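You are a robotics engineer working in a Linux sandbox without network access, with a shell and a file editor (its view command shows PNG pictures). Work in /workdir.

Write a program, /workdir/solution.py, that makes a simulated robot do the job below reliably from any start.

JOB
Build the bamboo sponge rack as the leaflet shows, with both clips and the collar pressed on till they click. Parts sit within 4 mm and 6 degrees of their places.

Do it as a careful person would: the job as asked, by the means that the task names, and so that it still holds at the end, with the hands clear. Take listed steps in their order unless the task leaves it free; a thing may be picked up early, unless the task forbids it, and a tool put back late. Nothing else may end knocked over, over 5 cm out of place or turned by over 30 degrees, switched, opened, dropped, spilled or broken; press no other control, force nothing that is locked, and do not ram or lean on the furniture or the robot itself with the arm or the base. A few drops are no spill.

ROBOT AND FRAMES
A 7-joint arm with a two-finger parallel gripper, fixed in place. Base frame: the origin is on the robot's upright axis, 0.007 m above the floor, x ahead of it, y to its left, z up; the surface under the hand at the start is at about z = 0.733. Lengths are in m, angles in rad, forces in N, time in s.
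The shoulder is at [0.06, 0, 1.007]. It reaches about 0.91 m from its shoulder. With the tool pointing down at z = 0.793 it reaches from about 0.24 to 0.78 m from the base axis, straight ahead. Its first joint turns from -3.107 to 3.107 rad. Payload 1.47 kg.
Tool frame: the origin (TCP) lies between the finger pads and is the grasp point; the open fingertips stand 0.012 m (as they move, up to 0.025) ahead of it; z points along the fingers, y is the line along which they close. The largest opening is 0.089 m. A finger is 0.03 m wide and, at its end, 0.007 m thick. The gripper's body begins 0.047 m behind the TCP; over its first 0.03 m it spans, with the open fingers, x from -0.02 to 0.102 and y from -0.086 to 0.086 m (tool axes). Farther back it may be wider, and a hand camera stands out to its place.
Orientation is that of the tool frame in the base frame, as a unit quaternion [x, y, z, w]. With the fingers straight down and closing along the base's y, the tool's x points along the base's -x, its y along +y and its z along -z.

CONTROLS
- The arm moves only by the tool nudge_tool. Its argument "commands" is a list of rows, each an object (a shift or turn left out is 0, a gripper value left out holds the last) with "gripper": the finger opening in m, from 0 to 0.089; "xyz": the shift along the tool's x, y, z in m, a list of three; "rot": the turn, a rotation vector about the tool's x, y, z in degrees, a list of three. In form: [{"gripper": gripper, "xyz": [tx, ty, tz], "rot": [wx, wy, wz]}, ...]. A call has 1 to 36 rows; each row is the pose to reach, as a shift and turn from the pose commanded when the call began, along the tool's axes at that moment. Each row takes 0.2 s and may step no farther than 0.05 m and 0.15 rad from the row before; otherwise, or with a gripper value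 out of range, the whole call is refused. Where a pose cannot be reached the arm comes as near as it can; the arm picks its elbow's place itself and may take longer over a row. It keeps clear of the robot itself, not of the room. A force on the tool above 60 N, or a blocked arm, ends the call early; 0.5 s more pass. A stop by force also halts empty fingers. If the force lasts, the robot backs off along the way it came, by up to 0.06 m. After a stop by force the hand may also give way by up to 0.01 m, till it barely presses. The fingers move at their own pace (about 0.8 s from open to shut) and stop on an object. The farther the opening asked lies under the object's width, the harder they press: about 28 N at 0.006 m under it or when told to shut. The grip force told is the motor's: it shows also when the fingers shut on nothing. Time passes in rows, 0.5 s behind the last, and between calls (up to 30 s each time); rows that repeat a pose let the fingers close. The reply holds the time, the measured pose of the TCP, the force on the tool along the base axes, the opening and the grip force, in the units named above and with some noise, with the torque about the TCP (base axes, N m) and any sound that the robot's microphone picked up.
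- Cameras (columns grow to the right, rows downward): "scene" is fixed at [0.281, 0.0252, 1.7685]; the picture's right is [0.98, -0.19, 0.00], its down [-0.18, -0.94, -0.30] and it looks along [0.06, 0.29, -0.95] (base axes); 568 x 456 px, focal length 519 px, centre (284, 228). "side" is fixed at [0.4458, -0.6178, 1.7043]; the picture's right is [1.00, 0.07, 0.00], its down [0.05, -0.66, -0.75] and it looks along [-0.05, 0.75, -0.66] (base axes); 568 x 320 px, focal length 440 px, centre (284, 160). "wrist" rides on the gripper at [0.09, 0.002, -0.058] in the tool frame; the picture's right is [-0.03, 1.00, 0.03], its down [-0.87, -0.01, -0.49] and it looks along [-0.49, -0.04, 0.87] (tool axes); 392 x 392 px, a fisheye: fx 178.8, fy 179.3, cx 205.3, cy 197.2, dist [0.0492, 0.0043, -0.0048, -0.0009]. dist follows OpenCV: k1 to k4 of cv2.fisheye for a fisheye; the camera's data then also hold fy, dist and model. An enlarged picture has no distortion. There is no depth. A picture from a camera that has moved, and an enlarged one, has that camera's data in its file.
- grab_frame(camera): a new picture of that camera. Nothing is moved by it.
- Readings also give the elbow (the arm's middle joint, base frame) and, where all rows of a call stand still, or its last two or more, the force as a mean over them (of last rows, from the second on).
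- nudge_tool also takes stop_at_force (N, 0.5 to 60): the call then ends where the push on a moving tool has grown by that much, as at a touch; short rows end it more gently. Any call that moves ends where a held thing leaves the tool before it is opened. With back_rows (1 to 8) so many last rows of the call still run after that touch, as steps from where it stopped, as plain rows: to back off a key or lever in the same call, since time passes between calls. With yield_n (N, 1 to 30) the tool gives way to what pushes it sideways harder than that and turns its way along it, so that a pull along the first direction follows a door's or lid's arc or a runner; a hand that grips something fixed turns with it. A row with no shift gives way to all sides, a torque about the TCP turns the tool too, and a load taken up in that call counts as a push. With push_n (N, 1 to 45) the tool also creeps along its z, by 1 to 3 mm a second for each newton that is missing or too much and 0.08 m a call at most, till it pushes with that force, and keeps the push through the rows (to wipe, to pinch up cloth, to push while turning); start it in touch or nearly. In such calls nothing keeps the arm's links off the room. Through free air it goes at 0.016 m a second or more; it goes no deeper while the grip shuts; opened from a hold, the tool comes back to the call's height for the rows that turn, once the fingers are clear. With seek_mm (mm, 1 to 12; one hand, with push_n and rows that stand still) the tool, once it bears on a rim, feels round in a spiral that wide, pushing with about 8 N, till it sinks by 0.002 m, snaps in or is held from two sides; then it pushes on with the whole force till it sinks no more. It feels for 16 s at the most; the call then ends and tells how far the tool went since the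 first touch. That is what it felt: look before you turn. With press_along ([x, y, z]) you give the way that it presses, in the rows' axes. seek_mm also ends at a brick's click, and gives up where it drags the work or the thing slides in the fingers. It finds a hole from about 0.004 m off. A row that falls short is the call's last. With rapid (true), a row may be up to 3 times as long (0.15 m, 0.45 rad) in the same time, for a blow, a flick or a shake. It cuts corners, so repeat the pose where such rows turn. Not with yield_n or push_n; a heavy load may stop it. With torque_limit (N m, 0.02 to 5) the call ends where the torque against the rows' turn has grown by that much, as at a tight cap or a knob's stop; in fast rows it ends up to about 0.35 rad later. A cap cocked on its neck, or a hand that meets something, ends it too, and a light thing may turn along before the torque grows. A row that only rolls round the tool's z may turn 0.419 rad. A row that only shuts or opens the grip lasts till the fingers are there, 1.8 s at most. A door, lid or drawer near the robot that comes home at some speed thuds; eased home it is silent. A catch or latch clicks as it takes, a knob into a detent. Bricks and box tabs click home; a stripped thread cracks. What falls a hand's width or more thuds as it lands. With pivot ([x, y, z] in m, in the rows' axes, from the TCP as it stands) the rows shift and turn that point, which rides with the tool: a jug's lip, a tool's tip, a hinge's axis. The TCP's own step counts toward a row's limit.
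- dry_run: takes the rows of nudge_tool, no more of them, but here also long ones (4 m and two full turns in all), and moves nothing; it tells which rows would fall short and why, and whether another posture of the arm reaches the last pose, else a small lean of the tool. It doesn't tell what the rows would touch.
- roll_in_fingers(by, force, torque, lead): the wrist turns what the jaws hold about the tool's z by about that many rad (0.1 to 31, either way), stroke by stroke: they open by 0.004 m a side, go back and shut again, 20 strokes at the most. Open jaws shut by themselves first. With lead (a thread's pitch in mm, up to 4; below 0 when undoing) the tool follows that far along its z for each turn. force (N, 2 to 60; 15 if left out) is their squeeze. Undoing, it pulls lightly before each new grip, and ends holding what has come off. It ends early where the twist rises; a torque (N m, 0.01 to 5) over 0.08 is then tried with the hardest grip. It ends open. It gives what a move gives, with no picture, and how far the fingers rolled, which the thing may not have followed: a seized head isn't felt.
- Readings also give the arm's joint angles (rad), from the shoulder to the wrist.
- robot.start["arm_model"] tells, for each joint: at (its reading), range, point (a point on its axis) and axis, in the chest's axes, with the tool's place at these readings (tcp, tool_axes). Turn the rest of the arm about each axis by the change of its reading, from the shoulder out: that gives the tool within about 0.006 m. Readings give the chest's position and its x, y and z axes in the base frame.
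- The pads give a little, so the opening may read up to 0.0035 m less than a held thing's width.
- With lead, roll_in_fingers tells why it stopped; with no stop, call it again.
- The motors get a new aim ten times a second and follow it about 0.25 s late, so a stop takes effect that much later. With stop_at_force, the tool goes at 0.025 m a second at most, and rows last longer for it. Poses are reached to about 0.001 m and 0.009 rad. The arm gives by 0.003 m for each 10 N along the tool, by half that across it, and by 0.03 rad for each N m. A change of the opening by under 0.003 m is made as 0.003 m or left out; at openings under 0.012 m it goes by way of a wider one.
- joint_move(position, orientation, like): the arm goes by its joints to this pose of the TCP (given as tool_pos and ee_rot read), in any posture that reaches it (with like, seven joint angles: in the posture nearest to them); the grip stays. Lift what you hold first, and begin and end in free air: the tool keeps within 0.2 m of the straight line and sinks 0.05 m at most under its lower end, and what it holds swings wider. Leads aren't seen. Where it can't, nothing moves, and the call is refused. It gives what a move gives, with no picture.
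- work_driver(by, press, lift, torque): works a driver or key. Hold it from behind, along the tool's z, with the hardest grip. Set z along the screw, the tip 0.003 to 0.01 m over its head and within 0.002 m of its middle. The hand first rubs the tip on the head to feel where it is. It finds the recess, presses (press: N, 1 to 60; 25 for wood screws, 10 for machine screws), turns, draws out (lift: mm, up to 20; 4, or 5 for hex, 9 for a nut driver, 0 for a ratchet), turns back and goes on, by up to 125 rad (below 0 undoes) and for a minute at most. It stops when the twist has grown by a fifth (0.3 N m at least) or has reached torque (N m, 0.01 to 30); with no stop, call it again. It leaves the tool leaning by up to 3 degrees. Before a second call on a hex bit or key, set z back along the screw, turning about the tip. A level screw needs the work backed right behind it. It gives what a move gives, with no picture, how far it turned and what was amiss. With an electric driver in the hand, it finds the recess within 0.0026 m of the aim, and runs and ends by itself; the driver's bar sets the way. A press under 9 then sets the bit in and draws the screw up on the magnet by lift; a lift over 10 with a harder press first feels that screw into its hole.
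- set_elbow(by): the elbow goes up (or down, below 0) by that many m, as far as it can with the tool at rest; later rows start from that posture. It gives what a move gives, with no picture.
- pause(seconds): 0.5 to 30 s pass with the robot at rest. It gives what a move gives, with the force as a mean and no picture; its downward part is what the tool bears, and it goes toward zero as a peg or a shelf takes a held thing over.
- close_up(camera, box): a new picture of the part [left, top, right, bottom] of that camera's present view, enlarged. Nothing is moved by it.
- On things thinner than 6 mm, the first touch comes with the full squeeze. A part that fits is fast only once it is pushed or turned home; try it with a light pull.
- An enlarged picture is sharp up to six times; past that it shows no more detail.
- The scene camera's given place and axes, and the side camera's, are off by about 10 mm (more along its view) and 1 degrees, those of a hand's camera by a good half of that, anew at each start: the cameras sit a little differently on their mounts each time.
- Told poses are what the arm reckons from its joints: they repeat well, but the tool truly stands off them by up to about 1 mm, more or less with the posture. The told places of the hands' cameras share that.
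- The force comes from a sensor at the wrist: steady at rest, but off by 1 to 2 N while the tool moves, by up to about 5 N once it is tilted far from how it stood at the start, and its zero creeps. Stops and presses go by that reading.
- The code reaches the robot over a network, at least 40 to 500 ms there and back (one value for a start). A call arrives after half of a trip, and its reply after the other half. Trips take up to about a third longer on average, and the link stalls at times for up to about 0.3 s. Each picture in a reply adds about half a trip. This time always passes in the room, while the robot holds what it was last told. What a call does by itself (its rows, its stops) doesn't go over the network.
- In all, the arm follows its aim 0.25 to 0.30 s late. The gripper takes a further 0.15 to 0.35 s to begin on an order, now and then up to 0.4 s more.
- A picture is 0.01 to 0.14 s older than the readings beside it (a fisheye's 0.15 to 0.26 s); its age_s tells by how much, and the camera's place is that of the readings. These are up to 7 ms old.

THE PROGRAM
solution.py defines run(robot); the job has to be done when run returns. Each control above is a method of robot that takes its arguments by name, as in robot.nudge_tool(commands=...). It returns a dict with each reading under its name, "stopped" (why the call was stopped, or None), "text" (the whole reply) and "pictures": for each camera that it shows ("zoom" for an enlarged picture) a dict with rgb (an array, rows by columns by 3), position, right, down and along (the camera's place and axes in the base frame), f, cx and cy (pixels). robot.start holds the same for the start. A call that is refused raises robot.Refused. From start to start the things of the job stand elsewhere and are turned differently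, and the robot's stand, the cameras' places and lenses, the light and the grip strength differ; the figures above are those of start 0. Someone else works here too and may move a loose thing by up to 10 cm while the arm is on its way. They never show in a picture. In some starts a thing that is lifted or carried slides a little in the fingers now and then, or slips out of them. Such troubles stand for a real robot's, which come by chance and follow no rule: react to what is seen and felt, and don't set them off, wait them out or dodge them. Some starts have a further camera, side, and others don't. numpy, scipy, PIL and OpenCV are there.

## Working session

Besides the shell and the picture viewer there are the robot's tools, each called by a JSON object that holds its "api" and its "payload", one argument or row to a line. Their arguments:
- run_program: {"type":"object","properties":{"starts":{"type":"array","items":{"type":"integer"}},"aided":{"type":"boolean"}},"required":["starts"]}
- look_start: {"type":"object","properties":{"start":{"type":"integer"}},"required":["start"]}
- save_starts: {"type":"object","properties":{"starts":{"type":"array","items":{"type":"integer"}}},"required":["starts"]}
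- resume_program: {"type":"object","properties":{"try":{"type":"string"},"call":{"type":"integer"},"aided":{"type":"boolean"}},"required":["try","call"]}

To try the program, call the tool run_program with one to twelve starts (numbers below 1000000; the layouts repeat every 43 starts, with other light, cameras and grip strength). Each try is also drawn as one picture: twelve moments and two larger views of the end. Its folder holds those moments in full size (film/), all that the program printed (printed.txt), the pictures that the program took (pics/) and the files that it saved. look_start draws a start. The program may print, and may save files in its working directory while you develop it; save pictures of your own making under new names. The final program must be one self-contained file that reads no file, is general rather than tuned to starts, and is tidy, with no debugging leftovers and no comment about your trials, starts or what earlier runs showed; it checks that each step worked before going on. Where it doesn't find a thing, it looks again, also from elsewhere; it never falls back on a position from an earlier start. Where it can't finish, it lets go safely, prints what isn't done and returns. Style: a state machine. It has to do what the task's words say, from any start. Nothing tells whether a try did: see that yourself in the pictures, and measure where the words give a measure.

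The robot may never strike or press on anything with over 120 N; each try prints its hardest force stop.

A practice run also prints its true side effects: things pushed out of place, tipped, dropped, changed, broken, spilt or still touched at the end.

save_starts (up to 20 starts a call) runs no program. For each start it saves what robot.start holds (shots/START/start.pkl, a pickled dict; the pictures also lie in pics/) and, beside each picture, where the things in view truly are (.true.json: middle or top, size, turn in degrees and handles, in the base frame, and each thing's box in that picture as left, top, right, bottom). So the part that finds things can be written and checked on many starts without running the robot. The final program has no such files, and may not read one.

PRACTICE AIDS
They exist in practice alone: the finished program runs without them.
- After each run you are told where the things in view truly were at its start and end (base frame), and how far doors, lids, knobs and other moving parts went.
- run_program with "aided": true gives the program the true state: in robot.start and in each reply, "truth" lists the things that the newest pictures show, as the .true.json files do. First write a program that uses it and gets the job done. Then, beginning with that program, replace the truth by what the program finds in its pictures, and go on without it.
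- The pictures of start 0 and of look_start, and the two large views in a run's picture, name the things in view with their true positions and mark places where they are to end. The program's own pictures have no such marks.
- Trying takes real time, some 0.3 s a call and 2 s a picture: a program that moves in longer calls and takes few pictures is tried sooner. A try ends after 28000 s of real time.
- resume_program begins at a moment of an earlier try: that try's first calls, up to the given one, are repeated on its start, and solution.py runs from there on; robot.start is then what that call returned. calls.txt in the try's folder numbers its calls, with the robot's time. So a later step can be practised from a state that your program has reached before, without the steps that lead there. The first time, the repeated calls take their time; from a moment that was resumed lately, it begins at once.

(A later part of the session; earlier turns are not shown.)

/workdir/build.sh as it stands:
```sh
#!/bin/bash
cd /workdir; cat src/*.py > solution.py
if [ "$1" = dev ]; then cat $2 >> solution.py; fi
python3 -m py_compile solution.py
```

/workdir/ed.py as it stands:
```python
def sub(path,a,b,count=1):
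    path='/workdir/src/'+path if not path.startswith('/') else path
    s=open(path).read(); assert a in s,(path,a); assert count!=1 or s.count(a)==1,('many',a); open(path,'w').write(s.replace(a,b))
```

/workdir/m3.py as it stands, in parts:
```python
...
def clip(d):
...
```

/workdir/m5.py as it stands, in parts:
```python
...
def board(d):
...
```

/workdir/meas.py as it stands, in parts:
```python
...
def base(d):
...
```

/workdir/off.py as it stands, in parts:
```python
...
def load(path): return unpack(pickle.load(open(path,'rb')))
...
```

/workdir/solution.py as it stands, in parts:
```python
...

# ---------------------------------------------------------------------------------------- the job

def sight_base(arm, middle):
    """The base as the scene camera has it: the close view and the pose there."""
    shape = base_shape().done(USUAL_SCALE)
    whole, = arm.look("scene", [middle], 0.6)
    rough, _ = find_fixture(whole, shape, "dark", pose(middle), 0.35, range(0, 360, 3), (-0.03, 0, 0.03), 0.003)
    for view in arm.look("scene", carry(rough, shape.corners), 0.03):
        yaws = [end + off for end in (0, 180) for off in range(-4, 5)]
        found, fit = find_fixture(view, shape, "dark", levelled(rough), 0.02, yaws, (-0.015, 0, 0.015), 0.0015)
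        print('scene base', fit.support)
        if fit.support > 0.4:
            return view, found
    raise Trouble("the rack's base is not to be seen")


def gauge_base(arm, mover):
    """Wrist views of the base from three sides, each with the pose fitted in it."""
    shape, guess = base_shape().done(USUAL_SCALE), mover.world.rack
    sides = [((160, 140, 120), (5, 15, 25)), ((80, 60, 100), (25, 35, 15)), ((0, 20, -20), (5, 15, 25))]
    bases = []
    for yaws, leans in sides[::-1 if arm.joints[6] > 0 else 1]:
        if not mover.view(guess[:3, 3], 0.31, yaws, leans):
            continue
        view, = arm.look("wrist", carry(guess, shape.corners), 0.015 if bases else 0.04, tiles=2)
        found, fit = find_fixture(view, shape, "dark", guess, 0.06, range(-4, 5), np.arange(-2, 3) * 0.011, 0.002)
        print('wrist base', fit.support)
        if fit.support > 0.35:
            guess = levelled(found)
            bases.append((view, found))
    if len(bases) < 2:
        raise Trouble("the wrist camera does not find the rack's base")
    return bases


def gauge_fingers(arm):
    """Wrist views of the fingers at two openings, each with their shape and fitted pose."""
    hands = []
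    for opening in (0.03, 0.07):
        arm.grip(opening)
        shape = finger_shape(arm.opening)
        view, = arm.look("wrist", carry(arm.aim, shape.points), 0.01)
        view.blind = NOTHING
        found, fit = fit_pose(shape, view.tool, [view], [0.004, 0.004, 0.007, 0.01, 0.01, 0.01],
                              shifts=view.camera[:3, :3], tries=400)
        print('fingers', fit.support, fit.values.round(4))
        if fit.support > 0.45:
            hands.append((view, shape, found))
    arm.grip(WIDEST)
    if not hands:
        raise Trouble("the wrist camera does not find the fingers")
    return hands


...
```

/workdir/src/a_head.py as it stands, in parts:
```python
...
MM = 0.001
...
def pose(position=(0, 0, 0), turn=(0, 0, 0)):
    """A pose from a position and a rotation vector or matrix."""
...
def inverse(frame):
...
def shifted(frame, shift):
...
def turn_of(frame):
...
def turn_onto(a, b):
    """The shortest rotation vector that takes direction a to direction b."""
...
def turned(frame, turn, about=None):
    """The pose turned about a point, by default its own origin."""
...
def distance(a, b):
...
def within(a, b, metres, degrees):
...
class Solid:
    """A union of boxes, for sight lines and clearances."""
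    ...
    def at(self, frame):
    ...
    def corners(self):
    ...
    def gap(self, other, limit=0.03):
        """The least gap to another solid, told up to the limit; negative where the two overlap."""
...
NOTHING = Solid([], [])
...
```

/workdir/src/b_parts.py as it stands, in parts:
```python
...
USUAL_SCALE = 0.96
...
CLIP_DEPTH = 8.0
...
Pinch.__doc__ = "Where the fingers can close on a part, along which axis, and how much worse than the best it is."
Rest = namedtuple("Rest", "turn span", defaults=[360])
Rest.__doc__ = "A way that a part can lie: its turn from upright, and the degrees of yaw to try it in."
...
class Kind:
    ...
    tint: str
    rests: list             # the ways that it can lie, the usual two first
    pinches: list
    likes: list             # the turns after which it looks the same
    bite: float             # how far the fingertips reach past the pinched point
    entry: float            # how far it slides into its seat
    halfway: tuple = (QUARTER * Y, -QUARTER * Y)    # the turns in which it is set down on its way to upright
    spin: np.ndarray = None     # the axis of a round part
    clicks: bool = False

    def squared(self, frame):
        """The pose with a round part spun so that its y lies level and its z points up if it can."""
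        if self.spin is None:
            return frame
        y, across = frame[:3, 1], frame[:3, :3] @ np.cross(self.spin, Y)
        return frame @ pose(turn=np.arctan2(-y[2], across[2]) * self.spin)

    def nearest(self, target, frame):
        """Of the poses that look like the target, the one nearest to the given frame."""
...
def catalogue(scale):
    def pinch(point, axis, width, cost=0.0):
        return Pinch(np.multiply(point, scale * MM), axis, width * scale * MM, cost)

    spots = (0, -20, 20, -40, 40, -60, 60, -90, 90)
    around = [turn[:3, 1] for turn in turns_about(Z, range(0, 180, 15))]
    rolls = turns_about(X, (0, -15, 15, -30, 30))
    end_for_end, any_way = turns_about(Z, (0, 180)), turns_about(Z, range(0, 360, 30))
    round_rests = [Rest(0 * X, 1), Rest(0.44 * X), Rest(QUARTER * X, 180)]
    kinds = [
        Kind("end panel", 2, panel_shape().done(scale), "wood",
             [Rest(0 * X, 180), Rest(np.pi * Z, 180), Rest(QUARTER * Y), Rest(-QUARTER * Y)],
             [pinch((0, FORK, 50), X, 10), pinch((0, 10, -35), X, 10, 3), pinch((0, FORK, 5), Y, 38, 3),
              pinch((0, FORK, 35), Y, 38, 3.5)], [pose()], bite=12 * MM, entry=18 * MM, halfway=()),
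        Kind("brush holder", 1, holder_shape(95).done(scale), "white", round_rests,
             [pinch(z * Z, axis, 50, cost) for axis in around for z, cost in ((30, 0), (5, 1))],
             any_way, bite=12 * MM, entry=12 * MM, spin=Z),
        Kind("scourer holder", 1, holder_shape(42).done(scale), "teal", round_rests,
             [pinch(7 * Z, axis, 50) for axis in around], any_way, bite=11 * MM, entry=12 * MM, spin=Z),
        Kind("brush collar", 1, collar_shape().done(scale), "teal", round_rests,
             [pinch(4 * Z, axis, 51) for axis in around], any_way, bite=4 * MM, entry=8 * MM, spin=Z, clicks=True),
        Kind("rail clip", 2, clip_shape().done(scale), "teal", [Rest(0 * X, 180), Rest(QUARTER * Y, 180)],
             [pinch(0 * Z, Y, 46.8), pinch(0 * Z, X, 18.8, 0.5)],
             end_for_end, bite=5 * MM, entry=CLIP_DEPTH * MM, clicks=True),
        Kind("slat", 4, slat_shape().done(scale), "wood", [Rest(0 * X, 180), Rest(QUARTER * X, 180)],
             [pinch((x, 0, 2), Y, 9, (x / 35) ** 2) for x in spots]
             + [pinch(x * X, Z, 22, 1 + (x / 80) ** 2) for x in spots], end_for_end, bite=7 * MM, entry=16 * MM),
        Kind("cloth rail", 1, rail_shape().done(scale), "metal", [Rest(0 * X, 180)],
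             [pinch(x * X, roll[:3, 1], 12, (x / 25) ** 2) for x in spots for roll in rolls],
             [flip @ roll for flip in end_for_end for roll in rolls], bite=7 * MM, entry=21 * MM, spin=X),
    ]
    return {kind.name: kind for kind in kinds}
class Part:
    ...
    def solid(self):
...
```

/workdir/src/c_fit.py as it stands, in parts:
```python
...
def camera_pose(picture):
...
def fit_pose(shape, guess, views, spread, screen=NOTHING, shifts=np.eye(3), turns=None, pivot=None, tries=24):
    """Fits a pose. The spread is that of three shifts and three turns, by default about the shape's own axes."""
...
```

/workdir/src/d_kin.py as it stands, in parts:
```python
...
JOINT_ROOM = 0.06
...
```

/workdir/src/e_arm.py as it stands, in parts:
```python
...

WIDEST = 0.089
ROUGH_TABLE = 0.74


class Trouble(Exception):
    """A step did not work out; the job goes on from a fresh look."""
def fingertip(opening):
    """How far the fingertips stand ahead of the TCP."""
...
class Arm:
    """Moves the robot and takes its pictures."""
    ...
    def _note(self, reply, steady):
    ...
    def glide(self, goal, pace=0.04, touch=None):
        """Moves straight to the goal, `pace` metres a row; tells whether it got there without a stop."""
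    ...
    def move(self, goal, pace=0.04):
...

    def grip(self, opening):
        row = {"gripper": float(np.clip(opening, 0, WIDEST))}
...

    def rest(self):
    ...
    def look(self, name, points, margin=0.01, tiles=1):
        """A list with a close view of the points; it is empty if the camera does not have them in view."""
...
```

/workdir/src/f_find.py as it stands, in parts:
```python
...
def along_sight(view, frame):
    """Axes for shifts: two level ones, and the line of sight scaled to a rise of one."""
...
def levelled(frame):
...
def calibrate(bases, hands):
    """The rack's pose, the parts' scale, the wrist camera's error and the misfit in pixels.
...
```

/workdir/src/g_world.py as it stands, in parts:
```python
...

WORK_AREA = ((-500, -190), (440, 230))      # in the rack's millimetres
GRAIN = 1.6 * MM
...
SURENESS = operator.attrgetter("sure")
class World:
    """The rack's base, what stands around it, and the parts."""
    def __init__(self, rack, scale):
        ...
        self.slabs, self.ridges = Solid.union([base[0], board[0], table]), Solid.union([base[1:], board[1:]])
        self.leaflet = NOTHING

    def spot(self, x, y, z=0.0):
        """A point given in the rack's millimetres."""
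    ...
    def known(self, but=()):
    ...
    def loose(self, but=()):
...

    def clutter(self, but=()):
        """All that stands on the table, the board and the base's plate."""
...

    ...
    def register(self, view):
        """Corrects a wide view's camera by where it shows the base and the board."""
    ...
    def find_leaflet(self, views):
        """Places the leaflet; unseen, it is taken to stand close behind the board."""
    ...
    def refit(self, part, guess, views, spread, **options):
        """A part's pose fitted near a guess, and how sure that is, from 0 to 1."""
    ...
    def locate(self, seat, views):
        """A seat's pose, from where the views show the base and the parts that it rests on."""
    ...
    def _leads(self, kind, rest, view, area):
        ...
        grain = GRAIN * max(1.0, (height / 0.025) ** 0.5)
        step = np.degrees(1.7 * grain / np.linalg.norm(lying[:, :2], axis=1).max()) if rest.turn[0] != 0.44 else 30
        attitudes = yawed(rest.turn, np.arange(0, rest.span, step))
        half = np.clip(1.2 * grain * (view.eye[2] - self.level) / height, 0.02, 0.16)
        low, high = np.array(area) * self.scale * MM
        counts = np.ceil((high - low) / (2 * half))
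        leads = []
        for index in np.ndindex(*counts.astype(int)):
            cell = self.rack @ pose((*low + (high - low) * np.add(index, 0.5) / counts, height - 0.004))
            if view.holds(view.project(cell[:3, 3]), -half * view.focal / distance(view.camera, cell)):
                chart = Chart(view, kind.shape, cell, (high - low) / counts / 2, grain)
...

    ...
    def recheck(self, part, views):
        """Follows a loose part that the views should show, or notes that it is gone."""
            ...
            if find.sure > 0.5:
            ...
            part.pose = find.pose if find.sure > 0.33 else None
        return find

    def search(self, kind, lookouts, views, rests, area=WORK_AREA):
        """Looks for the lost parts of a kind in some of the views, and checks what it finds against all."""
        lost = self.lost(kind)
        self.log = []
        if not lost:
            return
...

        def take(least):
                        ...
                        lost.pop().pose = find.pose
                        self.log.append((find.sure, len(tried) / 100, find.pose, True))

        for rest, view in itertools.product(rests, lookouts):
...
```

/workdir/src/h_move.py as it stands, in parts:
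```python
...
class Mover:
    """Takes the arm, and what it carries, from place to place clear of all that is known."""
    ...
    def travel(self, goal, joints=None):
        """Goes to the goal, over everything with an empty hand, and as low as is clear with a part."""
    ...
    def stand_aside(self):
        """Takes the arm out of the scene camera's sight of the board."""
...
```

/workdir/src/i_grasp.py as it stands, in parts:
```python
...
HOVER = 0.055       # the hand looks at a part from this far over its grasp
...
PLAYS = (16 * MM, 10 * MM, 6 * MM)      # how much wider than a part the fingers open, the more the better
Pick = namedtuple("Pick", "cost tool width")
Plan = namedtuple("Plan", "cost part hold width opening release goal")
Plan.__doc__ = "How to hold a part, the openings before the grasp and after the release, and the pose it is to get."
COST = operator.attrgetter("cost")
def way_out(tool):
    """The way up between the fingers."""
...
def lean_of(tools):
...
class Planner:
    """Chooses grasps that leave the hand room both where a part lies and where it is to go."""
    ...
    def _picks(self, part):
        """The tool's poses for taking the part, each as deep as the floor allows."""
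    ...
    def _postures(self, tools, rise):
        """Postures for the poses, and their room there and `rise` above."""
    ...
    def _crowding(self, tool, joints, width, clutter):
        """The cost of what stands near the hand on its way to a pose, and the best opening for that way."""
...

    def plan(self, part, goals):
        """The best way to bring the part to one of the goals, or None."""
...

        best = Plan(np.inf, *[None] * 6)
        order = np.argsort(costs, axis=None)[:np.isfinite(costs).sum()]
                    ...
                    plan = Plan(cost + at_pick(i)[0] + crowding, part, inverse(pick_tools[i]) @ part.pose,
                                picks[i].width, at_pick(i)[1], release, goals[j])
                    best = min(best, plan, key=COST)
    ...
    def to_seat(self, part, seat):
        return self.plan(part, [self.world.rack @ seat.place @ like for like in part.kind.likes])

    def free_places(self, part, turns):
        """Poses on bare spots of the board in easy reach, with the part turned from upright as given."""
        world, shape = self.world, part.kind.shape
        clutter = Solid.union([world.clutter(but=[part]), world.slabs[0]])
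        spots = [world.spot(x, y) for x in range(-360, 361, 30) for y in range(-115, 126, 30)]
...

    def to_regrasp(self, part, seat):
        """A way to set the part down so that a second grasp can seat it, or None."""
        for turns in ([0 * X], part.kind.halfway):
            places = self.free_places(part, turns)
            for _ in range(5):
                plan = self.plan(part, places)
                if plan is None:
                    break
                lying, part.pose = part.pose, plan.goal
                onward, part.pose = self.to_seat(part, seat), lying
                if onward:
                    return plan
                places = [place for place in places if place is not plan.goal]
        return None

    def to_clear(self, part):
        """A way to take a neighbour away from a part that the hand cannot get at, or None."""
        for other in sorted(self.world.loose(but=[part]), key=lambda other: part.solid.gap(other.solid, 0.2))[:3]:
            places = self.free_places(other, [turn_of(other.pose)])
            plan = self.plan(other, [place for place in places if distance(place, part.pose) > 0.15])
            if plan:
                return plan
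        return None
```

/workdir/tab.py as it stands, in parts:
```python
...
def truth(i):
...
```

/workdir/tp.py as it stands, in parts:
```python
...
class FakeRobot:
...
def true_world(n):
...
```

```bash
cd /workdir && wc -l src/* && python3 tab.py 10 53 && cat > t11.py <<'E'
from tp import *
for n in (10,18,11,2,13):
    s,W=true_world(n); arm=Arm(FakeRobot(s)); P=Planner(arm,W)
    for p in W.known():
        r=np.linalg.norm((p.pose[:3,3]-arm.kinematics.shoulder)[:2])
        if r>.72 or (n==10 and 'clip' in p.kind.name):
            picks=list(P._picks(p)); T=np.array([k.tool for k in picks]); j,room=P._postures(T,HOVER)
            ok=room>JOINT_ROOM; cl=W.clutter(but=[p])
            good=[(round(np.degrees(lean_of(k.tool))),round(P._crowding(k.tool,q,k.width,cl)[0],1)) for k,q,o in zip(picks,j,ok) if o]
            print(n,p.kind.name,round(r,3),(inverse(W.rack)@p.pose)[:3,3]*1e3,len(picks),sorted(good)[:8])
E
python3 t11.py
```

```text
  238 src/a_head.py
  237 src/b_parts.py
  151 src/c_fit.py
   67 src/d_kin.py
  198 src/e_arm.py
  122 src/f_find.py
  216 src/g_world.py
   89 src/h_move.py
  148 src/i_grasp.py
   53 src/k_job.py
 1519 total
10 3 [0.17 0.4  1.06] [0. 1. 0. 0.] cam [ 0.43 -0.07  2.09] base [0.484, 0.333, 0.758] -36.0 [0.299, 0.174, 0.031] shoulder [-0.15 -0.52]
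    pane(188,59,z0..135,-180) pane(236,59,z0..135,-180) slat(-188,9,z0..21,-90) slat(-229,8,z0..21,-90) slat(-269,8,z0..21,-90) slat(-310,8,z0..21,-90) rail(-371,116,z-4..18,-92) brus(357,11,z0..92,-86) scou(255,-96,z0..41,-143) clip(59,131,z0..16,-144) clip(-43,-126,z0..16,132) coll(361,-109,z0..17,46)
53 3 [0.4  0.01 1.07] [0. 1. 0. 0.] cam [0.29 0.24 1.78] base [0.484, 0.333, 0.757] -36.0 ['guess', 0.993] shoulder [-0.15 -0.52]
    pane(188,59,z0..135,-180) pane(236,59,z0..135,-180) slat(-188,9,z0..21,-90) slat(-229,8,z0..21,-90) slat(-269,8,z0..21,-90) slat(-310,8,z0..21,-90) rail(-371,116,z-4..18,-92) brus(357,11,z0..92,-86) scou(255,-96,z0..41,-143) clip(59,131,z0..16,-144) clip(-43,-126,z0..16,132) coll(361,-109,z0..17,46)
10 brush holder 0.731 [356.8   10.78  45.32] 864 [(15, 0.0), (15, 0.0), (15, 0.0), (15, 0.0), (15, 0.0), (15, 0.0), (15, 0.0), (15, 0.0)]
10 rail clip 0.681 [ 59.39 130.91   7.62] 57 [(0, 0.0), (0, 0.0), (0, 0.0), (0, 0.0), (0, 0.0), (0, 0.0), (0, 0.0), (0, 0.0)]
10 rail clip 0.406 [ -42.92 -126.36    7.62] 57 [(0, 0.0), (0, 0.0), (0, 0.0), (0, 0.0), (0, 0.0), (0, 0.0), (0, 0.0), (0, 0.0)]
18 end panel 0.741 [241.42  59.5   69.  ] 141 [(0, 0.0), (0, 0.0), (0, 0.0), (0, 0.0), (0, 0.0), (0, 0.0), (0, 0.0), (0, 0.0)]
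18 brush holder 0.842 [332.   118.86  46.33] 864 [(45, 0.0), (45, 0.0), (45, 0.0), (45, 0.0), (45, 0.0), (45, 0.0), (45, 0.0), (45, 0.0)]
18 scourer holder 0.742 [293.16  21.87  20.21] 384 [(15, inf), (15, inf), (15, inf), (15, inf), (15, inf), (15, inf), (15, inf), (15, inf)]
11 scourer holder 0.764 [283.01 128.81  19.48] 384 [(15, 0.0), (15, 0.0), (15, 0.0), (15, 0.0), (15, 0.0), (15, 0.0), (15, 0.1), (15, 0.1)]
2 slat 0.774 [-392.4    36.36   -0.94] 252 [(0, 0.6), (0, 0.6), (0, 0.6), (0, 0.6), (15, 0.0), (15, 0.0), (15, 0.0), (15, 0.0)]
2 cloth rail 0.768 [-339.16   65.6     6.48] 715 [(5, 2.0), (5, 2.0), (5, 2.1), (5, 2.1), (10, 0.0), (10, 0.0), (10, 0.6), (10, 0.6)]
13 brush holder 0.724 [354.46  89.29  43.98] 864 [(15, 0.0), (15, 0.0), (15, 0.0), (15, 0.0), (15, 0.0), (15, 0.0), (15, 0.0), (15, 0.0)]
13 slat 0.734 [-400.51  -12.81   -0.94] 252 [(0, 0.0), (0, 0.0), (0, 0.0), (0, 0.0), (0, 0.0), (0, 0.0), (0, 0.0), (0, 0.0)]
```

```bash
cd /workdir && python3 - <<'E'
from ed import sub
s=open('src/i_grasp.py').read()
a=s.index('    def to_regrasp(self')
s=s[:a]+'''    def to_regrasp(self, part, seat):
        """A way to set the part down so that a second grasp can seat it, or None."""
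        for turns in ([0 * X], part.kind.halfway):
            places = self.free_places(part, turns)
            for _ in range(5):
                plan = self.plan(part, places)
                if plan is None:
                    break
                with self.world.imagined():
                    part.pose = plan.goal
                    if self.to_seat(part, seat):
                        return plan
                places = [place for place in places if place is not plan.goal]
        return None

    def to_aside(self, part):
        """A way to set the part down elsewhere, upright if that can be, or None."""
        up = part.pose[2, :3] * (np.abs(part.pose[2, :3]) == np.abs(part.pose[2, :3]).max())
        places = self.free_places(part, [0 * X, turn_onto(up + 1e-6 * X, Z)])
        return self.plan(part, [place for place in places if distance(place, part.pose) > 0.08])

    def to_fill(self, seat, parts):
        """The best next move toward filling the seat with one of the parts, or None."""
        for way in (self.to_seat, self.to_regrasp):
            plans = [plan for part in parts if part.kind is seat.kind and (plan := way(part, seat))]
            if plans:
                return min(plans, key=COST)
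        return None

    def hemmed_in(self):
        """The parts that the growing rack would leave no room to take when their turn comes."""
        world, parts = self.world, []
        with world.imagined():
            for seat in world.open_seats():
                spare = [part for part in world.loose() if part.kind is seat.kind]
                if spare:
                    part = min(spare, key=lambda part: part.solid.gap(world.site, 0.12))
                    if part.solid.gap(world.site, 0.12) < 0.12 and not self.to_fill(seat, [part]):
                        parts.append(part)
                    world.fill(seat, part)
        return parts

    def next_move(self, seat):
        """What to do next: clear the base, fill the seat, or take away what lies close to its part."""
        world = self.world
        on_site = [part for part in world.loose() if part.solid.gap(world.site) < 0]
        wanted = on_site or [part for part in world.loose() if part.kind is seat.kind]
        crowd = [other for other in world.loose()
                 if any(other is not part and other.solid.gap(part.solid, 0.04) < 0.04 for part in wanted)]
        return self.to_fill(seat, wanted) or next(filter(None, map(self.to_aside, on_site + crowd)), None)


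'''
open('src/i_grasp.py','w').write(s)
sub('i_grasp.py','Plan = namedtuple("Plan", "cost part hold width opening release goal")','Plan = namedtuple("Plan", "cost part hold width opening release goal seat", defaults=[None] * 7)')
sub('i_grasp.py','best = Plan(np.inf, *[None] * 6)','best = Plan(np.inf)')
sub('i_grasp.py','def plan(self, part, goals):','def plan(self, part, goals, seat=None):')
sub('i_grasp.py','release, goals[j])','release, goals[j], seat)')
sub('i_grasp.py','for like in part.kind.likes])','for like in part.kind.likes], seat)')
sub('i_grasp.py','world.clutter(but=[part]), world.slabs[0]])','world.clutter(but=[part]), world.site])')
sub('g_world.py','''        self.leaflet = NOTHING
''','''        self.site = Solid(base.frames[0], base.halves[0] + (-0.005, -0.005, 0.2))     # the room over the base
        self.leaflet = NOTHING
''')
sub('g_world.py','''    def clutter(self''','''    def open_seats(self):
        return [seat for seat in self.seats if seat.part is None]

    def fill(self, seat, part):
        seat.part, part.pose = part, self.rack @ seat.place

    @contextlib.contextmanager
    def imagined(self):
        """What is done to the parts and seats in this block is undone after it."""
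        poses, fillings = [part.pose for part in self.parts], [seat.part for seat in self.seats]
        try:
            yield
        finally:
            for part, seat, frame, filling in zip(self.parts, self.seats, poses, fillings):
                part.pose, seat.part = frame, filling

    def clutter(self''')
sub('g_world.py','''        self.log = []
''','')
sub('g_world.py','''                        self.log.append((find.sure, len(tried) / 100, find.pose, True))
''','')
sub('g_world.py','''        step = np.degrees(1.7 * grain / np.linalg.norm(lying[:, :2], axis=1).max()) if rest.turn[0] != 0.44 else 30
''','''        step = rest.step or np.degrees(1.7 * grain / np.linalg.norm(lying[:, :2], axis=1).max())
''')
sub('b_parts.py','Rest = namedtuple("Rest", "turn span", defaults=[360])','Rest = namedtuple("Rest", "turn span step", defaults=[360, None])')
sub('b_parts.py','Rest(0.44 * X)','Rest(0.44 * X, 360, 30)')
sub('g_world.py','WORK_AREA = ((-500, -190), (440, 230))      # in the rack\'s millimetres','''Area = namedtuple("Area", "low high levels")
Area.__doc__ = "Where to look for a part, in the rack's millimetres: two corners, and the heights that it may lie at."
WORK_AREA = Area((-500, -190), (440, 230), (-4,))
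WIDE_AREA = Area((-650, -330), (620, 330), (-8,))
RACK_AREA = Area((-200, -130), (200, 130), (14, 30, 50, 70, 100, 130, 150))''')
sub('g_world.py','''        low, high = np.array(area) * self.scale * MM
''','''        low, high, levels = [np.multiply(figures, self.scale * MM) for figures in area]
''')
sub('g_world.py','''        for index in np.ndindex(*counts.astype(int)):
            cell = self.rack @ pose((*low + (high - low) * np.add(index, 0.5) / counts, height - 0.004))
''','''        for index, level in itertools.product(np.ndindex(*counts.astype(int)), levels):
            cell = self.rack @ pose((*low + (high - low) * np.add(index, 0.5) / counts, height + level))
''')
sub('g_world.py','''        return find

    def search''','''        return find

    def search''')
sub('k_job.py',"        print('scene base', fit.support)\n",'')
sub('k_job.py',"        print('wrist base', fit.support)\n",'')
sub('k_job.py',"        print('fingers', fit.support, fit.values.round(4))\n",'')
sub('k_job.py',"# ---------------------------------------------------------------------------------------- the job","# ------------------------------------------------------------------------------------ calibration")
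E
git mv 2>/dev/null; mv src/k_job.py src/j_gauge.py
cat >> src/j_gauge.py <<'E'
def scene_error(world, view, found):
    """The scene camera's true pose in its told one, from the base as first found in its view."""
    guess = shifted(found, (world.scale / USUAL_SCALE - 1) * (found[:3, 3] - view.eye))
    seen, _ = fit_pose(world.base, guess, [view], [MM, MM, 0.005, 0.01, 0.01, 0.003], shifts=along_sight(view, found))
    return inverse(view.camera) @ world.rack @ inverse(seen) @ view.camera


E
cat > src/k_job.py <<'E'
# ---------------------------------------------------------------------------------------- the job

class State(enum.Enum):
    """Each state is run by the method of Job that has its name, which returns the next state."""
    ORIENT = "find the base and calibrate the cameras on it"
    SURVEY = "find the loose parts"
    CHOOSE = "plan the next move"
    APPROACH = "go over the part and look at it"
    GRASP = "take the part and lift it"
    CARRY = "bring it over its goal"
    INSERT = "line it up with its seat and let it in"
    SET_DOWN = "stand it on a free spot"
    RELEASE = "let go and draw back"
    CHECK = "see that the part sits in its seat"
    PRESS = "press it till it clicks"
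    INSPECT = "look over the finished rack"
    RECOVER = "get clear after a step that failed"
    GIVE_UP = "let go safely"
    FINISH = "take the hand away and report"
    DONE = "return"


MOST_MOVES, MOST_TROUBLES = 70, 25
CREEP = 1.5 * MM        # a row, where a touch is to be felt
PRESS_FORCE = 48.0
FEELERS = [(0, 0), (0, 0), (1.2, 1.2), (-1.2, -1.2), (1.2, -1.2), (-1.2, 1.2)]      # offsets in mm, try by try

# A survey's rounds: the wrist camera's stations (x, y in the rack's millimetres) and its yaws there.
ROUNDS = [([(-310, 10), (0, 10), (290, 10)], (90, 60, 120, 0, 180, 30, 150)),
          ([(300, 0), (0, 0), (-300, 0)], (170, 140, 200, 10, 60)),
          ([(-420, 100), (-330, -140), (0, -120), (0, 120), (330, -140), (400, 100)], (10, 40, -20, 90, 170))]


class Job:
    """The state machine."""

    def __init__(self, robot):
        self.arm = Arm(robot)
        camera = camera_pose(self.arm.frames["scene"])
        self.middle = camera[:3, 3] + camera[:3, 2] * (ROUGH_BOARD - camera[2, 3]) / camera[2, 2]
        self.adopt(World(pose(self.middle), USUAL_SCALE))
        self.plan, self.oriented, self.early = None, False, []
        self.moves = self.troubles = self.tries = 0

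    def adopt(self, world):
        self.world, self.mover, self.planner = world, Mover(self.arm, world), Planner(self.arm, world)

    def run(self):
        state = State.ORIENT
        while state is not State.DONE:
            state = self.step(state)

    def step(self, state):
        try:
            return getattr(self, state.name.lower())()
        except (Trouble, self.arm.robot.Refused) as trouble:
            print(f"Could not {state.value}: {trouble}.")
            self.troubles += 1
            ending = {State.GIVE_UP: State.FINISH, State.FINISH: State.DONE}
            return ending.get(state, State.RECOVER if self.troubles < MOST_TROUBLES else State.GIVE_UP)

    # Looking

    def overview(self, camera, low, high, tiles):
        """Wide views of a part of the table, with their cameras corrected on the base and the board."""
        views = self.arm.look(camera, [self.world.spot(*corner) for corner in itertools.product(*zip(low, high))],
                              0.03, tiles)
        for view in views:
            self.world.register(view)
        return views

    def hand_view(self, kind, *poses):
        """A wrist view of a kind of part in some poses, and of what is around."""
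        points = np.concatenate([carry(frame, kind.shape.corners) for frame in poses])
        views = self.arm.look("wrist", points, 0.03, tiles=2 if kind.shape.radius > 0.07 else 1)
        if not views:
            raise Trouble(f"the {kind.name} is out of the wrist camera's sight")
        return views

    def holding(self):
        return self.mover.held is not None and abs(self.arm.opening - self.plan.width + MM) < 4 * MM

    def see_hold(self, views):
        """Measures how the part sits in the fingers; they leave it free only to slide and swing between them."""
        part, tool = self.plan.part, views[0].tool
        if not self.holding():
            raise Trouble(f"the {part.kind.name} has left the fingers")
        finds = []
        for slide, swing in ((1.2 * MM, 0.02), (5 * MM, 0.1), (10 * MM, 0.3)):
            finds.append(self.world.refit(part, tool @ self.mover.hold, views,
                                          [slide, 0.5 * MM, slide, 0.006, swing, 0.006], shifts=tool[:3, :3],
                                          turns=tool[:3, :3], pivot=tool[:3, 3], tries=int(20 * slide / MM)))
            if finds[-1].sure > 0.6:
                break
        best = max(finds[0]._replace(sure=1.1 * finds[0].sure), *finds, key=SURENESS)
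        if best.sure < 0.25:
            raise Trouble(f"the {part.kind.name} is not to be made out in the fingers")
        part.pose = part.kind.nearest(best.pose, tool @ self.mover.hold)
        self.mover.hold = inverse(tool) @ part.pose

    def see_seat(self, seat, part, views):
        """The pose that a part is to have in a seat, as the views show the rack."""
        found = self.world.locate(seat, views)
        if found.sure < 0.25:
            raise Trouble(f"the seat of the {part.kind.name} is not to be made out")
        return part.kind.nearest(found.pose, part.pose)

    def line_up(self):
        """The tool's pose that would put the held part in its seat, from one picture of the two."""
        part, seat = self.plan.part, self.plan.seat
        views = self.hand_view(part.kind, self.arm.aim @ self.mover.hold, self.plan.goal)
        self.see_hold(views)
        return self.see_seat(seat, part, views) @ inverse(self.mover.hold)

    def sits(self, seat, part, views, height=2.5 * MM):
        """Tells whether the views show a part in its seat, at most `height` too high."""
        find = self.world.refit(part, part.pose, views, [1.5 * MM] * 3 + [0.02] * 3, tries=60)
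        part.pose = find.pose
        goal = self.see_seat(seat, part, views)
        proud = np.clip(find.pose[2, 3] - goal[2, 3], 0, height - 2.5 * MM)
        return find.sure > 0.3 and within(find.pose, shifted(goal, proud * Z), 2.5 * MM, 4)

    # States

    def orient(self):
        arm = self.arm
        self.mover.stand_aside()
        view, found = sight_base(arm, self.middle)
        rise = (self.middle[2] - found[2, 3]) * along_sight(view, found)[:, 2]
        self.adopt(World(levelled(shifted(found, rise)), USUAL_SCALE))
        rack, scale, error, misfit = calibrate(gauge_base(arm, self.mover), gauge_fingers(arm))
        if misfit > 3:
            raise Trouble("the views of the base do not agree")
        self.adopt(World(rack, scale))
        arm.errors = {"wrist": error, "scene": scene_error(self.world, view, found)}
        self.mover.stand_aside()
        behind = [self.world.spot(x, y, z) for x in (-340, 340) for y, z in ((150, 0), (460, 270))]
        self.world.find_leaflet(arm.look("scene", behind, 0, tiles=2))
        self.oriented = True
        return State.SURVEY

    def survey(self):
        world = self.world
        self.mover.stand_aside()
        for effort, (stations, yaws) in enumerate(ROUNDS):
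            area = WIDE_AREA if effort == 2 else WORK_AREA
            views = self.overview("scene", area.low, area.high, tiles=3)
            for station in np.array(stations):
                if self.mover.view(world.spot(*station), 0.36, yaws):
                    views += self.overview("wrist", station - 200, station + 200, tiles=2)
            for part in world.loose() if effort == 0 else ():
                world.recheck(part, views)
            for kind in world.kinds.values():
                tall = kind.shape.corners[:, 2].max() > 0.03
                world.search(kind, views[:1] if tall and not effort else views, views, kind.rests, area)
                if effort:
                    world.search(kind, views, views, kind.rests, RACK_AREA)
            if len(world.known()) == len(world.parts):
                break
        self.early = self.planner.hemmed_in()
        return State.CHOOSE

    def choose(self):
        seats = self.world.open_seats()
        self.moves, self.tries = self.moves + 1, 0
        if not seats:
            return State.INSPECT
        if self.moves > MOST_MOVES:
            return State.GIVE_UP
        self.plan = None
        while self.early and not self.plan:
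            self.plan = self.planner.to_aside(self.early.pop())
        self.plan = self.plan or self.planner.next_move(seats[0])
        if not self.plan:
            self.troubles += MOST_TROUBLES // 4
            raise Trouble(f"no {seats[0].kind.name} is to be had")
        return State.APPROACH

    def approach(self):
        world, plan, part = self.world, self.plan, self.plan.part
        expected = part.pose
        tool = expected @ inverse(plan.hold)
        self.arm.grip(plan.opening)
        self.mover.travel(shifted(tool, HOVER * way_out(tool)))
        views = self.hand_view(part.kind, expected)
        world.recheck(part, views)
        if part.pose is None:
            raise Trouble(f"the {part.kind.name} is no longer there")
        part.pose = part.kind.nearest(part.pose, expected)
        return State.GRASP if within(part.pose, expected, 4 * MM, 6) else State.CHOOSE

    def grasp(self):
        arm, plan = self.arm, self.plan
        tool = plan.part.pose @ inverse(plan.hold)
        arm.move(shifted(tool, 0.8 * HOVER * way_out(tool)))
        if not arm.glide(tool, 2 * CREEP, touch=6):
            arm.move(shifted(arm.tool, MM * Z))
            if distance(arm.aim, tool) > 4 * MM:
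                raise Trouble(f"the fingers met something at the {plan.part.kind.name}")
        arm.grip(plan.width - 0.01)
        self.mover.held, self.mover.hold = plan.part, inverse(arm.aim) @ plan.part.pose
        if not self.holding():
            raise Trouble(f"the fingers missed the {plan.part.kind.name}")
        if not arm.glide(shifted(arm.aim, 0.03 * Z), 3 * CREEP, touch=15):
            raise Trouble(f"the {plan.part.kind.name} did not come up")
        return State.CARRY

    def carry(self):
        goal = shifted(self.plan.goal, (self.plan.part.kind.entry + 0.025) * Z)
        self.mover.travel(goal @ inverse(self.mover.hold))
        return State.INSERT if self.plan.seat else State.SET_DOWN

    def insert(self):
        arm, kind = self.arm, self.plan.part.kind
        over = (kind.entry + 4 * MM) * Z
        goal = self.line_up()
        for _ in range(3):
            arm.glide(shifted(goal, over), 3 * CREEP, touch=6)
            goal = self.line_up()
            if within(arm.tool, shifted(goal, over), 1.5 * MM, 1):
                break
        goal = shifted(goal, self.world.rack[:3, :2] @ FEELERS[self.tries] * MM)
        arm.move(shifted(goal, over - 2 * MM * Z), CREEP)
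        arm.clicked = False
        arm.glide(shifted(goal, -2 * MM * Z), CREEP, touch=6)
        goal = self.line_up()
        proud = np.clip(arm.tool[2, 3] - goal[2, 3], 0, 0.7 * kind.entry * kind.clicks)
        if within(arm.tool @ self.mover.hold, shifted(goal, proud * Z) @ self.mover.hold, 2 * MM, 2.5):
            return State.RELEASE
        self.tries += 1
        arm.move(shifted(arm.aim, over))
        if self.tries == len(FEELERS):
            raise Trouble(f"the {kind.name} does not go in")
        return State.INSERT

    def set_down(self):
        arm, part = self.arm, self.plan.part
        self.see_hold(self.hand_view(part.kind, arm.aim @ self.mover.hold))
        goal = part.kind.nearest(self.plan.goal, part.pose) @ inverse(self.mover.hold)
        arm.move(shifted(goal, 0.015 * Z), 0.01)
        if arm.glide(shifted(goal, -6 * MM * Z), CREEP, touch=3):
            raise Trouble(f"the {part.kind.name} found no ground")
        arm.move(arm.tool)
        return State.RELEASE

    def release(self):
        arm, part = self.arm, self.plan.part
        part.pose = arm.tool @ self.mover.hold
        arm.move(arm.tool)
        arm.grip(self.plan.release)
        self.mover.held = None
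        arm.move(shifted(arm.aim, HOVER * way_out(arm.aim)), 0.01)
        return State.CHECK if self.plan.seat else State.CHOOSE

    def check(self):
        part, seat = self.plan.part, self.plan.seat
        views = self.hand_view(part.kind, part.pose)
        unclicked = part.kind.clicks and not self.arm.clicked
        if not self.sits(seat, part, views, *[part.kind.entry] * unclicked):
            raise Trouble(f"the {part.kind.name} is not in its seat")
        if unclicked:
            return State.PRESS
        self.world.fill(seat, part)
        return State.CHOOSE

    def press(self):
        arm, part = self.arm, self.plan.part
        arm.grip(part.kind.press_opening * self.world.scale)
        top = part.pose[:3, 3] + (part.kind.shape.corners[:, 2].max() + fingertip(arm.opening)) * Z
        tool = pose(top, turned(arm.aim, turn_onto(arm.aim[:3, 2], -Z))[:3, :3])
        arm.move(shifted(tool, 0.006 * Z), 0.01)
        arm.push(PRESS_FORCE)
        arm.move(shifted(tool, 0.8 * HOVER * Z), 0.01)
        arm.grip(self.plan.release)
        self.tries += 1
        if not arm.clicked and self.tries > len(FEELERS):
            raise Trouble(f"the {part.kind.name} does not click")
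        return State.CHECK

    def inspect(self):
        return State.FINISH

    def recover(self):
        arm = self.arm
        if self.mover.held and not self.holding():
            arm.grip(max(self.plan.opening, arm.opening + PLAYS[-1]))
            self.mover.held = None
        arm.glide(shifted(arm.tool, 0.03 * Z), 3 * CREEP, touch=20)
        if not self.mover.held:
            return State.SURVEY if self.oriented else State.ORIENT
        return State.CARRY

    def give_up(self):
        return State.FINISH

    def finish(self):
        for seat in self.world.open_seats():
            print(f"Not done: a {seat.kind.name} is not in its place.")
        self.mover.stand_aside()
        return State.DONE


def run(robot):
    Job(robot).run()
E
python3 - <<'E'
from ed import sub
sub('e_arm.py','ROUGH_TABLE = 0.74','ROUGH_BOARD = 0.75       # a first guess at the height of the work')
sub('e_arm.py','''    def grip(self, opening):''','''    def push(self, force):
        """Presses along the fingers with a force, and eases off again."""
        self._note(self.robot.nudge_tool(commands=[{}] * 12, push_n=force), steady=False)
        self.aim = self.tool

    def grip(self, opening):''')
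sub('b_parts.py','''    clicks: bool = False
''','''    press_opening: float = None     # for a part that clicks: how far apart the fingertips press on it

    @property
    def clicks(self):
        return self.press_opening is not None
''')
sub('b_parts.py','spin=Z, clicks=True)','spin=Z,\n             press_opening=30 * MM)')
sub('b_parts.py','entry=CLIP_DEPTH * MM, clicks=True)','entry=CLIP_DEPTH * MM, press_opening=0.0)')
E
grep -n "aim" src/e_arm.py | head -30
```

```text
65:        self.aim = pose(robot.start["tool_pos"], self.kinematics.tool[:3, :3])
67:        self.mount = inverse(self.aim) @ camera_pose(self.frames["wrist"])
94:            step = inverse(self.aim) @ goal
103:                share = carry(inverse(self.aim), self.tool[:3, 3]) @ shift / max(shift @ shift, 1e-9)
105:            self.aim = self.aim @ pose(share * shift, np.clip(share, 0, 1) * turn)
106:            astray = distance(self.aim, self.tool) > 0.02 or "out of reach" in self.reading["text"]
108:                self.aim = self.tool
131:        self.aim = goal
133:            self.aim = self.tool
139:        self.aim = self.tool
185:        told = self.aim @ self.mount if name == "wrist" else camera_pose(data)
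```

```bash
cd /workdir && python3 - <<'E'
from ed import sub
sub('e_arm.py','''    def push(self, force):
        """Presses along the fingers with a force, and eases off again."""
        self._note(self.robot.nudge_tool(commands=[{}] * 12, push_n=force), steady=False)
        self.aim = self.tool
''','''    def press(self, forces):
        """Presses down with one force after another, till something clicks."""
        for force in forces:
            if not self.clicked:
                self.glide(shifted(self.aim, -(0.016 + 0.3 * MM * force) * Z), CREEP, touch=force)
''')
sub('e_arm.py','WIDEST = 0.089\n','WIDEST = 0.089\nCREEP = 1.5 * MM        # the length of a row where a touch is to be felt\n')
sub('k_job.py','''CREEP = 1.5 * MM        # a row, where a touch is to be felt
PRESS_FORCE = 48.0
''','')
sub('k_job.py','arm.push(PRESS_FORCE)','arm.press((20, 32, 45))')
E
cat > dev_log.py <<'E'


# ---- dev hooks
import time, pickle, os
np.set_printoptions(precision=1, suppress=True, linewidth=170)
LOG = open('log.txt', 'w'); T0 = time.time(); J = [None]; N = [0]
def log(*a): print(*a, file=LOG, flush=True)
def rel(a, b):
    R = J[0].world.rack[:3, :3].T
    return f"{R @ (b[:3,3]-a[:3,3])*1e3}{np.degrees(R @ turn_of(b @ inverse(a)))}"
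def pack(o):
    if isinstance(o, View): return dict(rgb=o.rgb, f=o.focal, cx=o.centre[0]+.5, cy=o.centre[1]+.5, camera=o.camera, blind=(o.blind.frames, o.blind.halves), tool=o.tool)
    if isinstance(o, (list, tuple)): return [pack(x) for x in o]
    if isinstance(o, dict): return {k: pack(x) for k, x in o.items()}
    return o
def snapshot():
    j = J[0]; w = j.world; ix = lambda L, x: L.index(x) if x in L else None
    return dict(rack=w.rack, scale=w.scale, poses=[p.pose for p in w.parts], seats=[ix(w.parts, s.part) for s in w.seats], leaflet=(w.leaflet.frames, w.leaflet.halves),
                errors=j.arm.errors, held=ix(w.parts, j.mover.held), hold=j.mover.hold, opening=j.arm.opening, aim=j.arm.aim, joints=j.arm.joints, mount=j.arm.mount,
                plan=j.plan and tuple(j.plan._replace(part=ix(w.parts, j.plan.part), seat=ix(w.seats, j.plan.seat))))
def hook(cls, name, after=None, before=None):
    old = getattr(cls, name)
    def new(self, *a, **k):
        b = before(self, *a, **k) if before else None
        r = old(self, *a, **k)
        if after: after(self, r, b, *a, **k)
        return r
    setattr(cls, name, new)
def b_step(self, state):
    J[0] = self; log(f"== {state.name} real {time.time()-T0:.0f} sim {self.arm.reading['time_s']:.1f}")
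    pickle.dump((state.name, snapshot()), open(f"state_{self.arm.reading['time_s']:07.1f}_{state.name}.pkl", 'wb')) if state.name in ('CHOOSE','SURVEY','INSERT','INSPECT') else None
def a_step(self, r, b, state):
    w = self.world
    if r is State.RECOVER: log('   TROUBLE')
    if state is State.SURVEY: log('   ' + '; '.join(f"{p.kind.name[-6:]} " + ('LOST' if p.pose is None else f"{(inverse(w.rack)@p.pose)[:3,3]*1e3}T{np.degrees(np.arccos(np.clip(p.pose[2,2],-1,1))):.0f}") for p in w.parts if p not in [s.part for s in w.seats]))
    if r is State.APPROACH:
        p = self.plan; log(f"   PLAN {p.part.kind.name} seat {w.seats.index(p.seat) if p.seat else None} cost {p.cost:.1f} from {(inverse(w.rack)@p.part.pose)[:3,3]*1e3} to {(inverse(w.rack)@p.goal)[:3,3]*1e3} w {p.width*1e3:.0f} open {p.opening*1e3:.0f}/{p.release*1e3:.0f} lean {np.degrees([lean_of(T@inverse(p.hold)) for T in (p.part.pose,p.goal)])} tcp {inverse(p.hold)[:3,3]*1e3}")
hook(Job, 'step', a_step, b_step)
def a_look(self, r, b, name, *a, **k):
    if r and J[0]:
        N[0] += 1; pickle.dump((pack(r), snapshot()), open(f'v{N[0]:03d}.pkl', 'wb')); log(f'   view {N[0]} {name} {r[0].rgb.shape[:2]}')
hook(Arm, 'look', a_look)
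def a_note(self, r, b, reply, steady):
    extra = [l for l in reply['text'].split('\n') if any(w in l.lower() for w in ('sound', 'click', 'thud', 'heard', 'reach', 'short'))]
    log(f"      t {reply['time_s']:.1f} at {(inverse(J[0].world.rack)@self.tool)[:3,3]*1e3} F {np.array(reply['ft_force'])} w {reply['grip_width']*1e3:.1f} {reply['stopped'] or ''} {extra or ''}")
hook(Arm, '_note', a_note)
hook(World, 'recheck', lambda s, r, b, part, views: log(f"   recheck {part.kind.name} sure {r.sure:.2f} n {r.count} moved {rel(b, part.kind.nearest(r.pose,b))}"), lambda s, part, views: part.pose)
hook(World, 'locate', lambda s, r, b, seat, views: log(f"   locate sure {r.sure:.2f} n {r.count} off {rel(s.rack@seat.place, r.pose)}" + (f" part-seat {rel(seat.kind.nearest(r.pose,p.pose), p.pose)}" if (p := seat.part or J[0].plan.part).pose is not None else '')))
LAST = []
hook(World, 'refit', lambda s, r, b, *a, **k: LAST.append(r))
hook(Job, 'see_hold', lambda s, r, b, views: log(f"   hold sure {[round(f.sure,2) for f in LAST]} n {LAST[-1].count} change {(s.mover.hold@inverse(b))[:3,3]*1e3}{np.degrees(turn_of(s.mover.hold@inverse(b)))}"), lambda s, views: (LAST.clear(), s.mover.hold)[1])
hook(Job, 'sits', lambda s, r, b, *a, **k: log(f"   sits {r} sure {LAST[-1].sure:.2f}"))
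_run = run
def run(robot):
    if os.path.exists('/workdir/resume.pkl') and robot.start['time_s'] > 1:
        name, s = pickle.load(open('/workdir/resume.pkl', 'rb')); j = J[0] = Job(robot); w = World(s['rack'], s['scale']); j.adopt(w)
        j.arm.errors, j.arm.aim, j.arm.mount, j.oriented = s['errors'], s['aim'], s['mount'], True; w.leaflet = Solid(*s['leaflet']); j.adopt(w)
        get = lambda L, i: None if i is None else L[i]
        for p, q, P, i in zip(w.parts, w.seats, s['poses'], s['seats']): p.pose, q.part = P, get(w.parts, i)
        j.mover.held, j.mover.hold = get(w.parts, s['held']), s['hold']
        if s['plan']: p = Plan(*s['plan']); j.plan = p._replace(part=get(w.parts, p.part), seat=get(w.seats, p.seat))
        state = State[name]
    else:
        j = J[0] = Job(robot); state = State.ORIENT
    while state is not State.DONE and not os.path.exists('/workdir/STOP') and j.troubles < int(open('/workdir/MAXTROUBLE').read()):
        state = j.step(state)
    print('real', round(time.time()-T0), 'troubles', j.troubles, 'open', len(j.world.open_seats()))
E
echo 2 > MAXTROUBLE; ./build.sh dev dev_log.py
```

```text
(no output)
```

{"api": "run_program", "payload": {
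  "starts": [0]
}}

```text
start 0: the program ran to its end; ended at 284 s after 210 calls; force stops 0; side effects: rack end1 is still touched; picture: runs/012_start0/film.png
truly, at the start (base frame, m): end panel middle [0.562, 0.23, 0.813], turned 129.0 degrees; end panel middle [0.592, 0.192, 0.813], turned 129.0 degrees; slat middle [0.283, 0.493, 0.756], turned -141.0 degrees; slat middle [0.257, 0.525, 0.756], turned -141.0 degrees; slat middle [0.3, 0.585, 0.756], turned -141.0 degrees; slat middle [0.124, 0.661, 0.751], turned 80.0 degrees; cloth rail middle [0.192, 0.602, 0.754], turned -143.0 degrees; brush holder middle [0.674, 0.167, 0.791], turned -115.0 degrees; scourer holder middle [0.594, 0.096, 0.765], turned 170.0 degrees; rail clip middle [0.371, 0.164, 0.753], turned 152.0 degrees; rail clip middle [0.329, 0.22, 0.753], turned -106.0 degrees; brush collar middle [0.465, 0.077, 0.754], turned -65.0 degrees; rack base middle [0.396, 0.34, 0.76], turned -51.0 degrees; rack parts board middle [0.403, 0.346, 0.747], turned -51.0 degrees
truly, at the end (base frame, m): end panel middle [0.563, 0.231, 0.813], turned 129.0 degrees; end panel middle [0.515, 0.268, 0.872], turned -140.0 degrees; slat middle [0.283, 0.493, 0.756], turned -141.0 degrees; slat middle [0.257, 0.525, 0.756], turned -141.0 degrees; slat middle [0.3, 0.585, 0.756], turned -141.0 degrees; slat middle [0.124, 0.661, 0.751], turned 80.0 degrees; cloth rail middle [0.192, 0.602, 0.754], turned -143.0 degrees; brush holder middle [0.674, 0.167, 0.791], turned -115.0 degrees; scourer holder middle [0.594, 0.096, 0.765], turned 170.0 degrees; rail clip middle [0.371, 0.164, 0.753], turned 152.0 degrees; rail clip middle [0.329, 0.22, 0.753], turned -106.0 degrees; brush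 collar middle [0.473, 0.071, 0.754], turned -68.0 degrees; rack base middle [0.396, 0.34, 0.76], turned -51.0 degrees; rack parts board middle [0.403, 0.346, 0.747], turned -51.0 degrees; rack leaflet middle [0.69, 0.535, 0.866], turned -53.0 degrees
Could not bring it over its goal: the arm was held up.
Could not go over the part and look at it: the end panel is no longer there.
real 400 troubles 2 open 11
```

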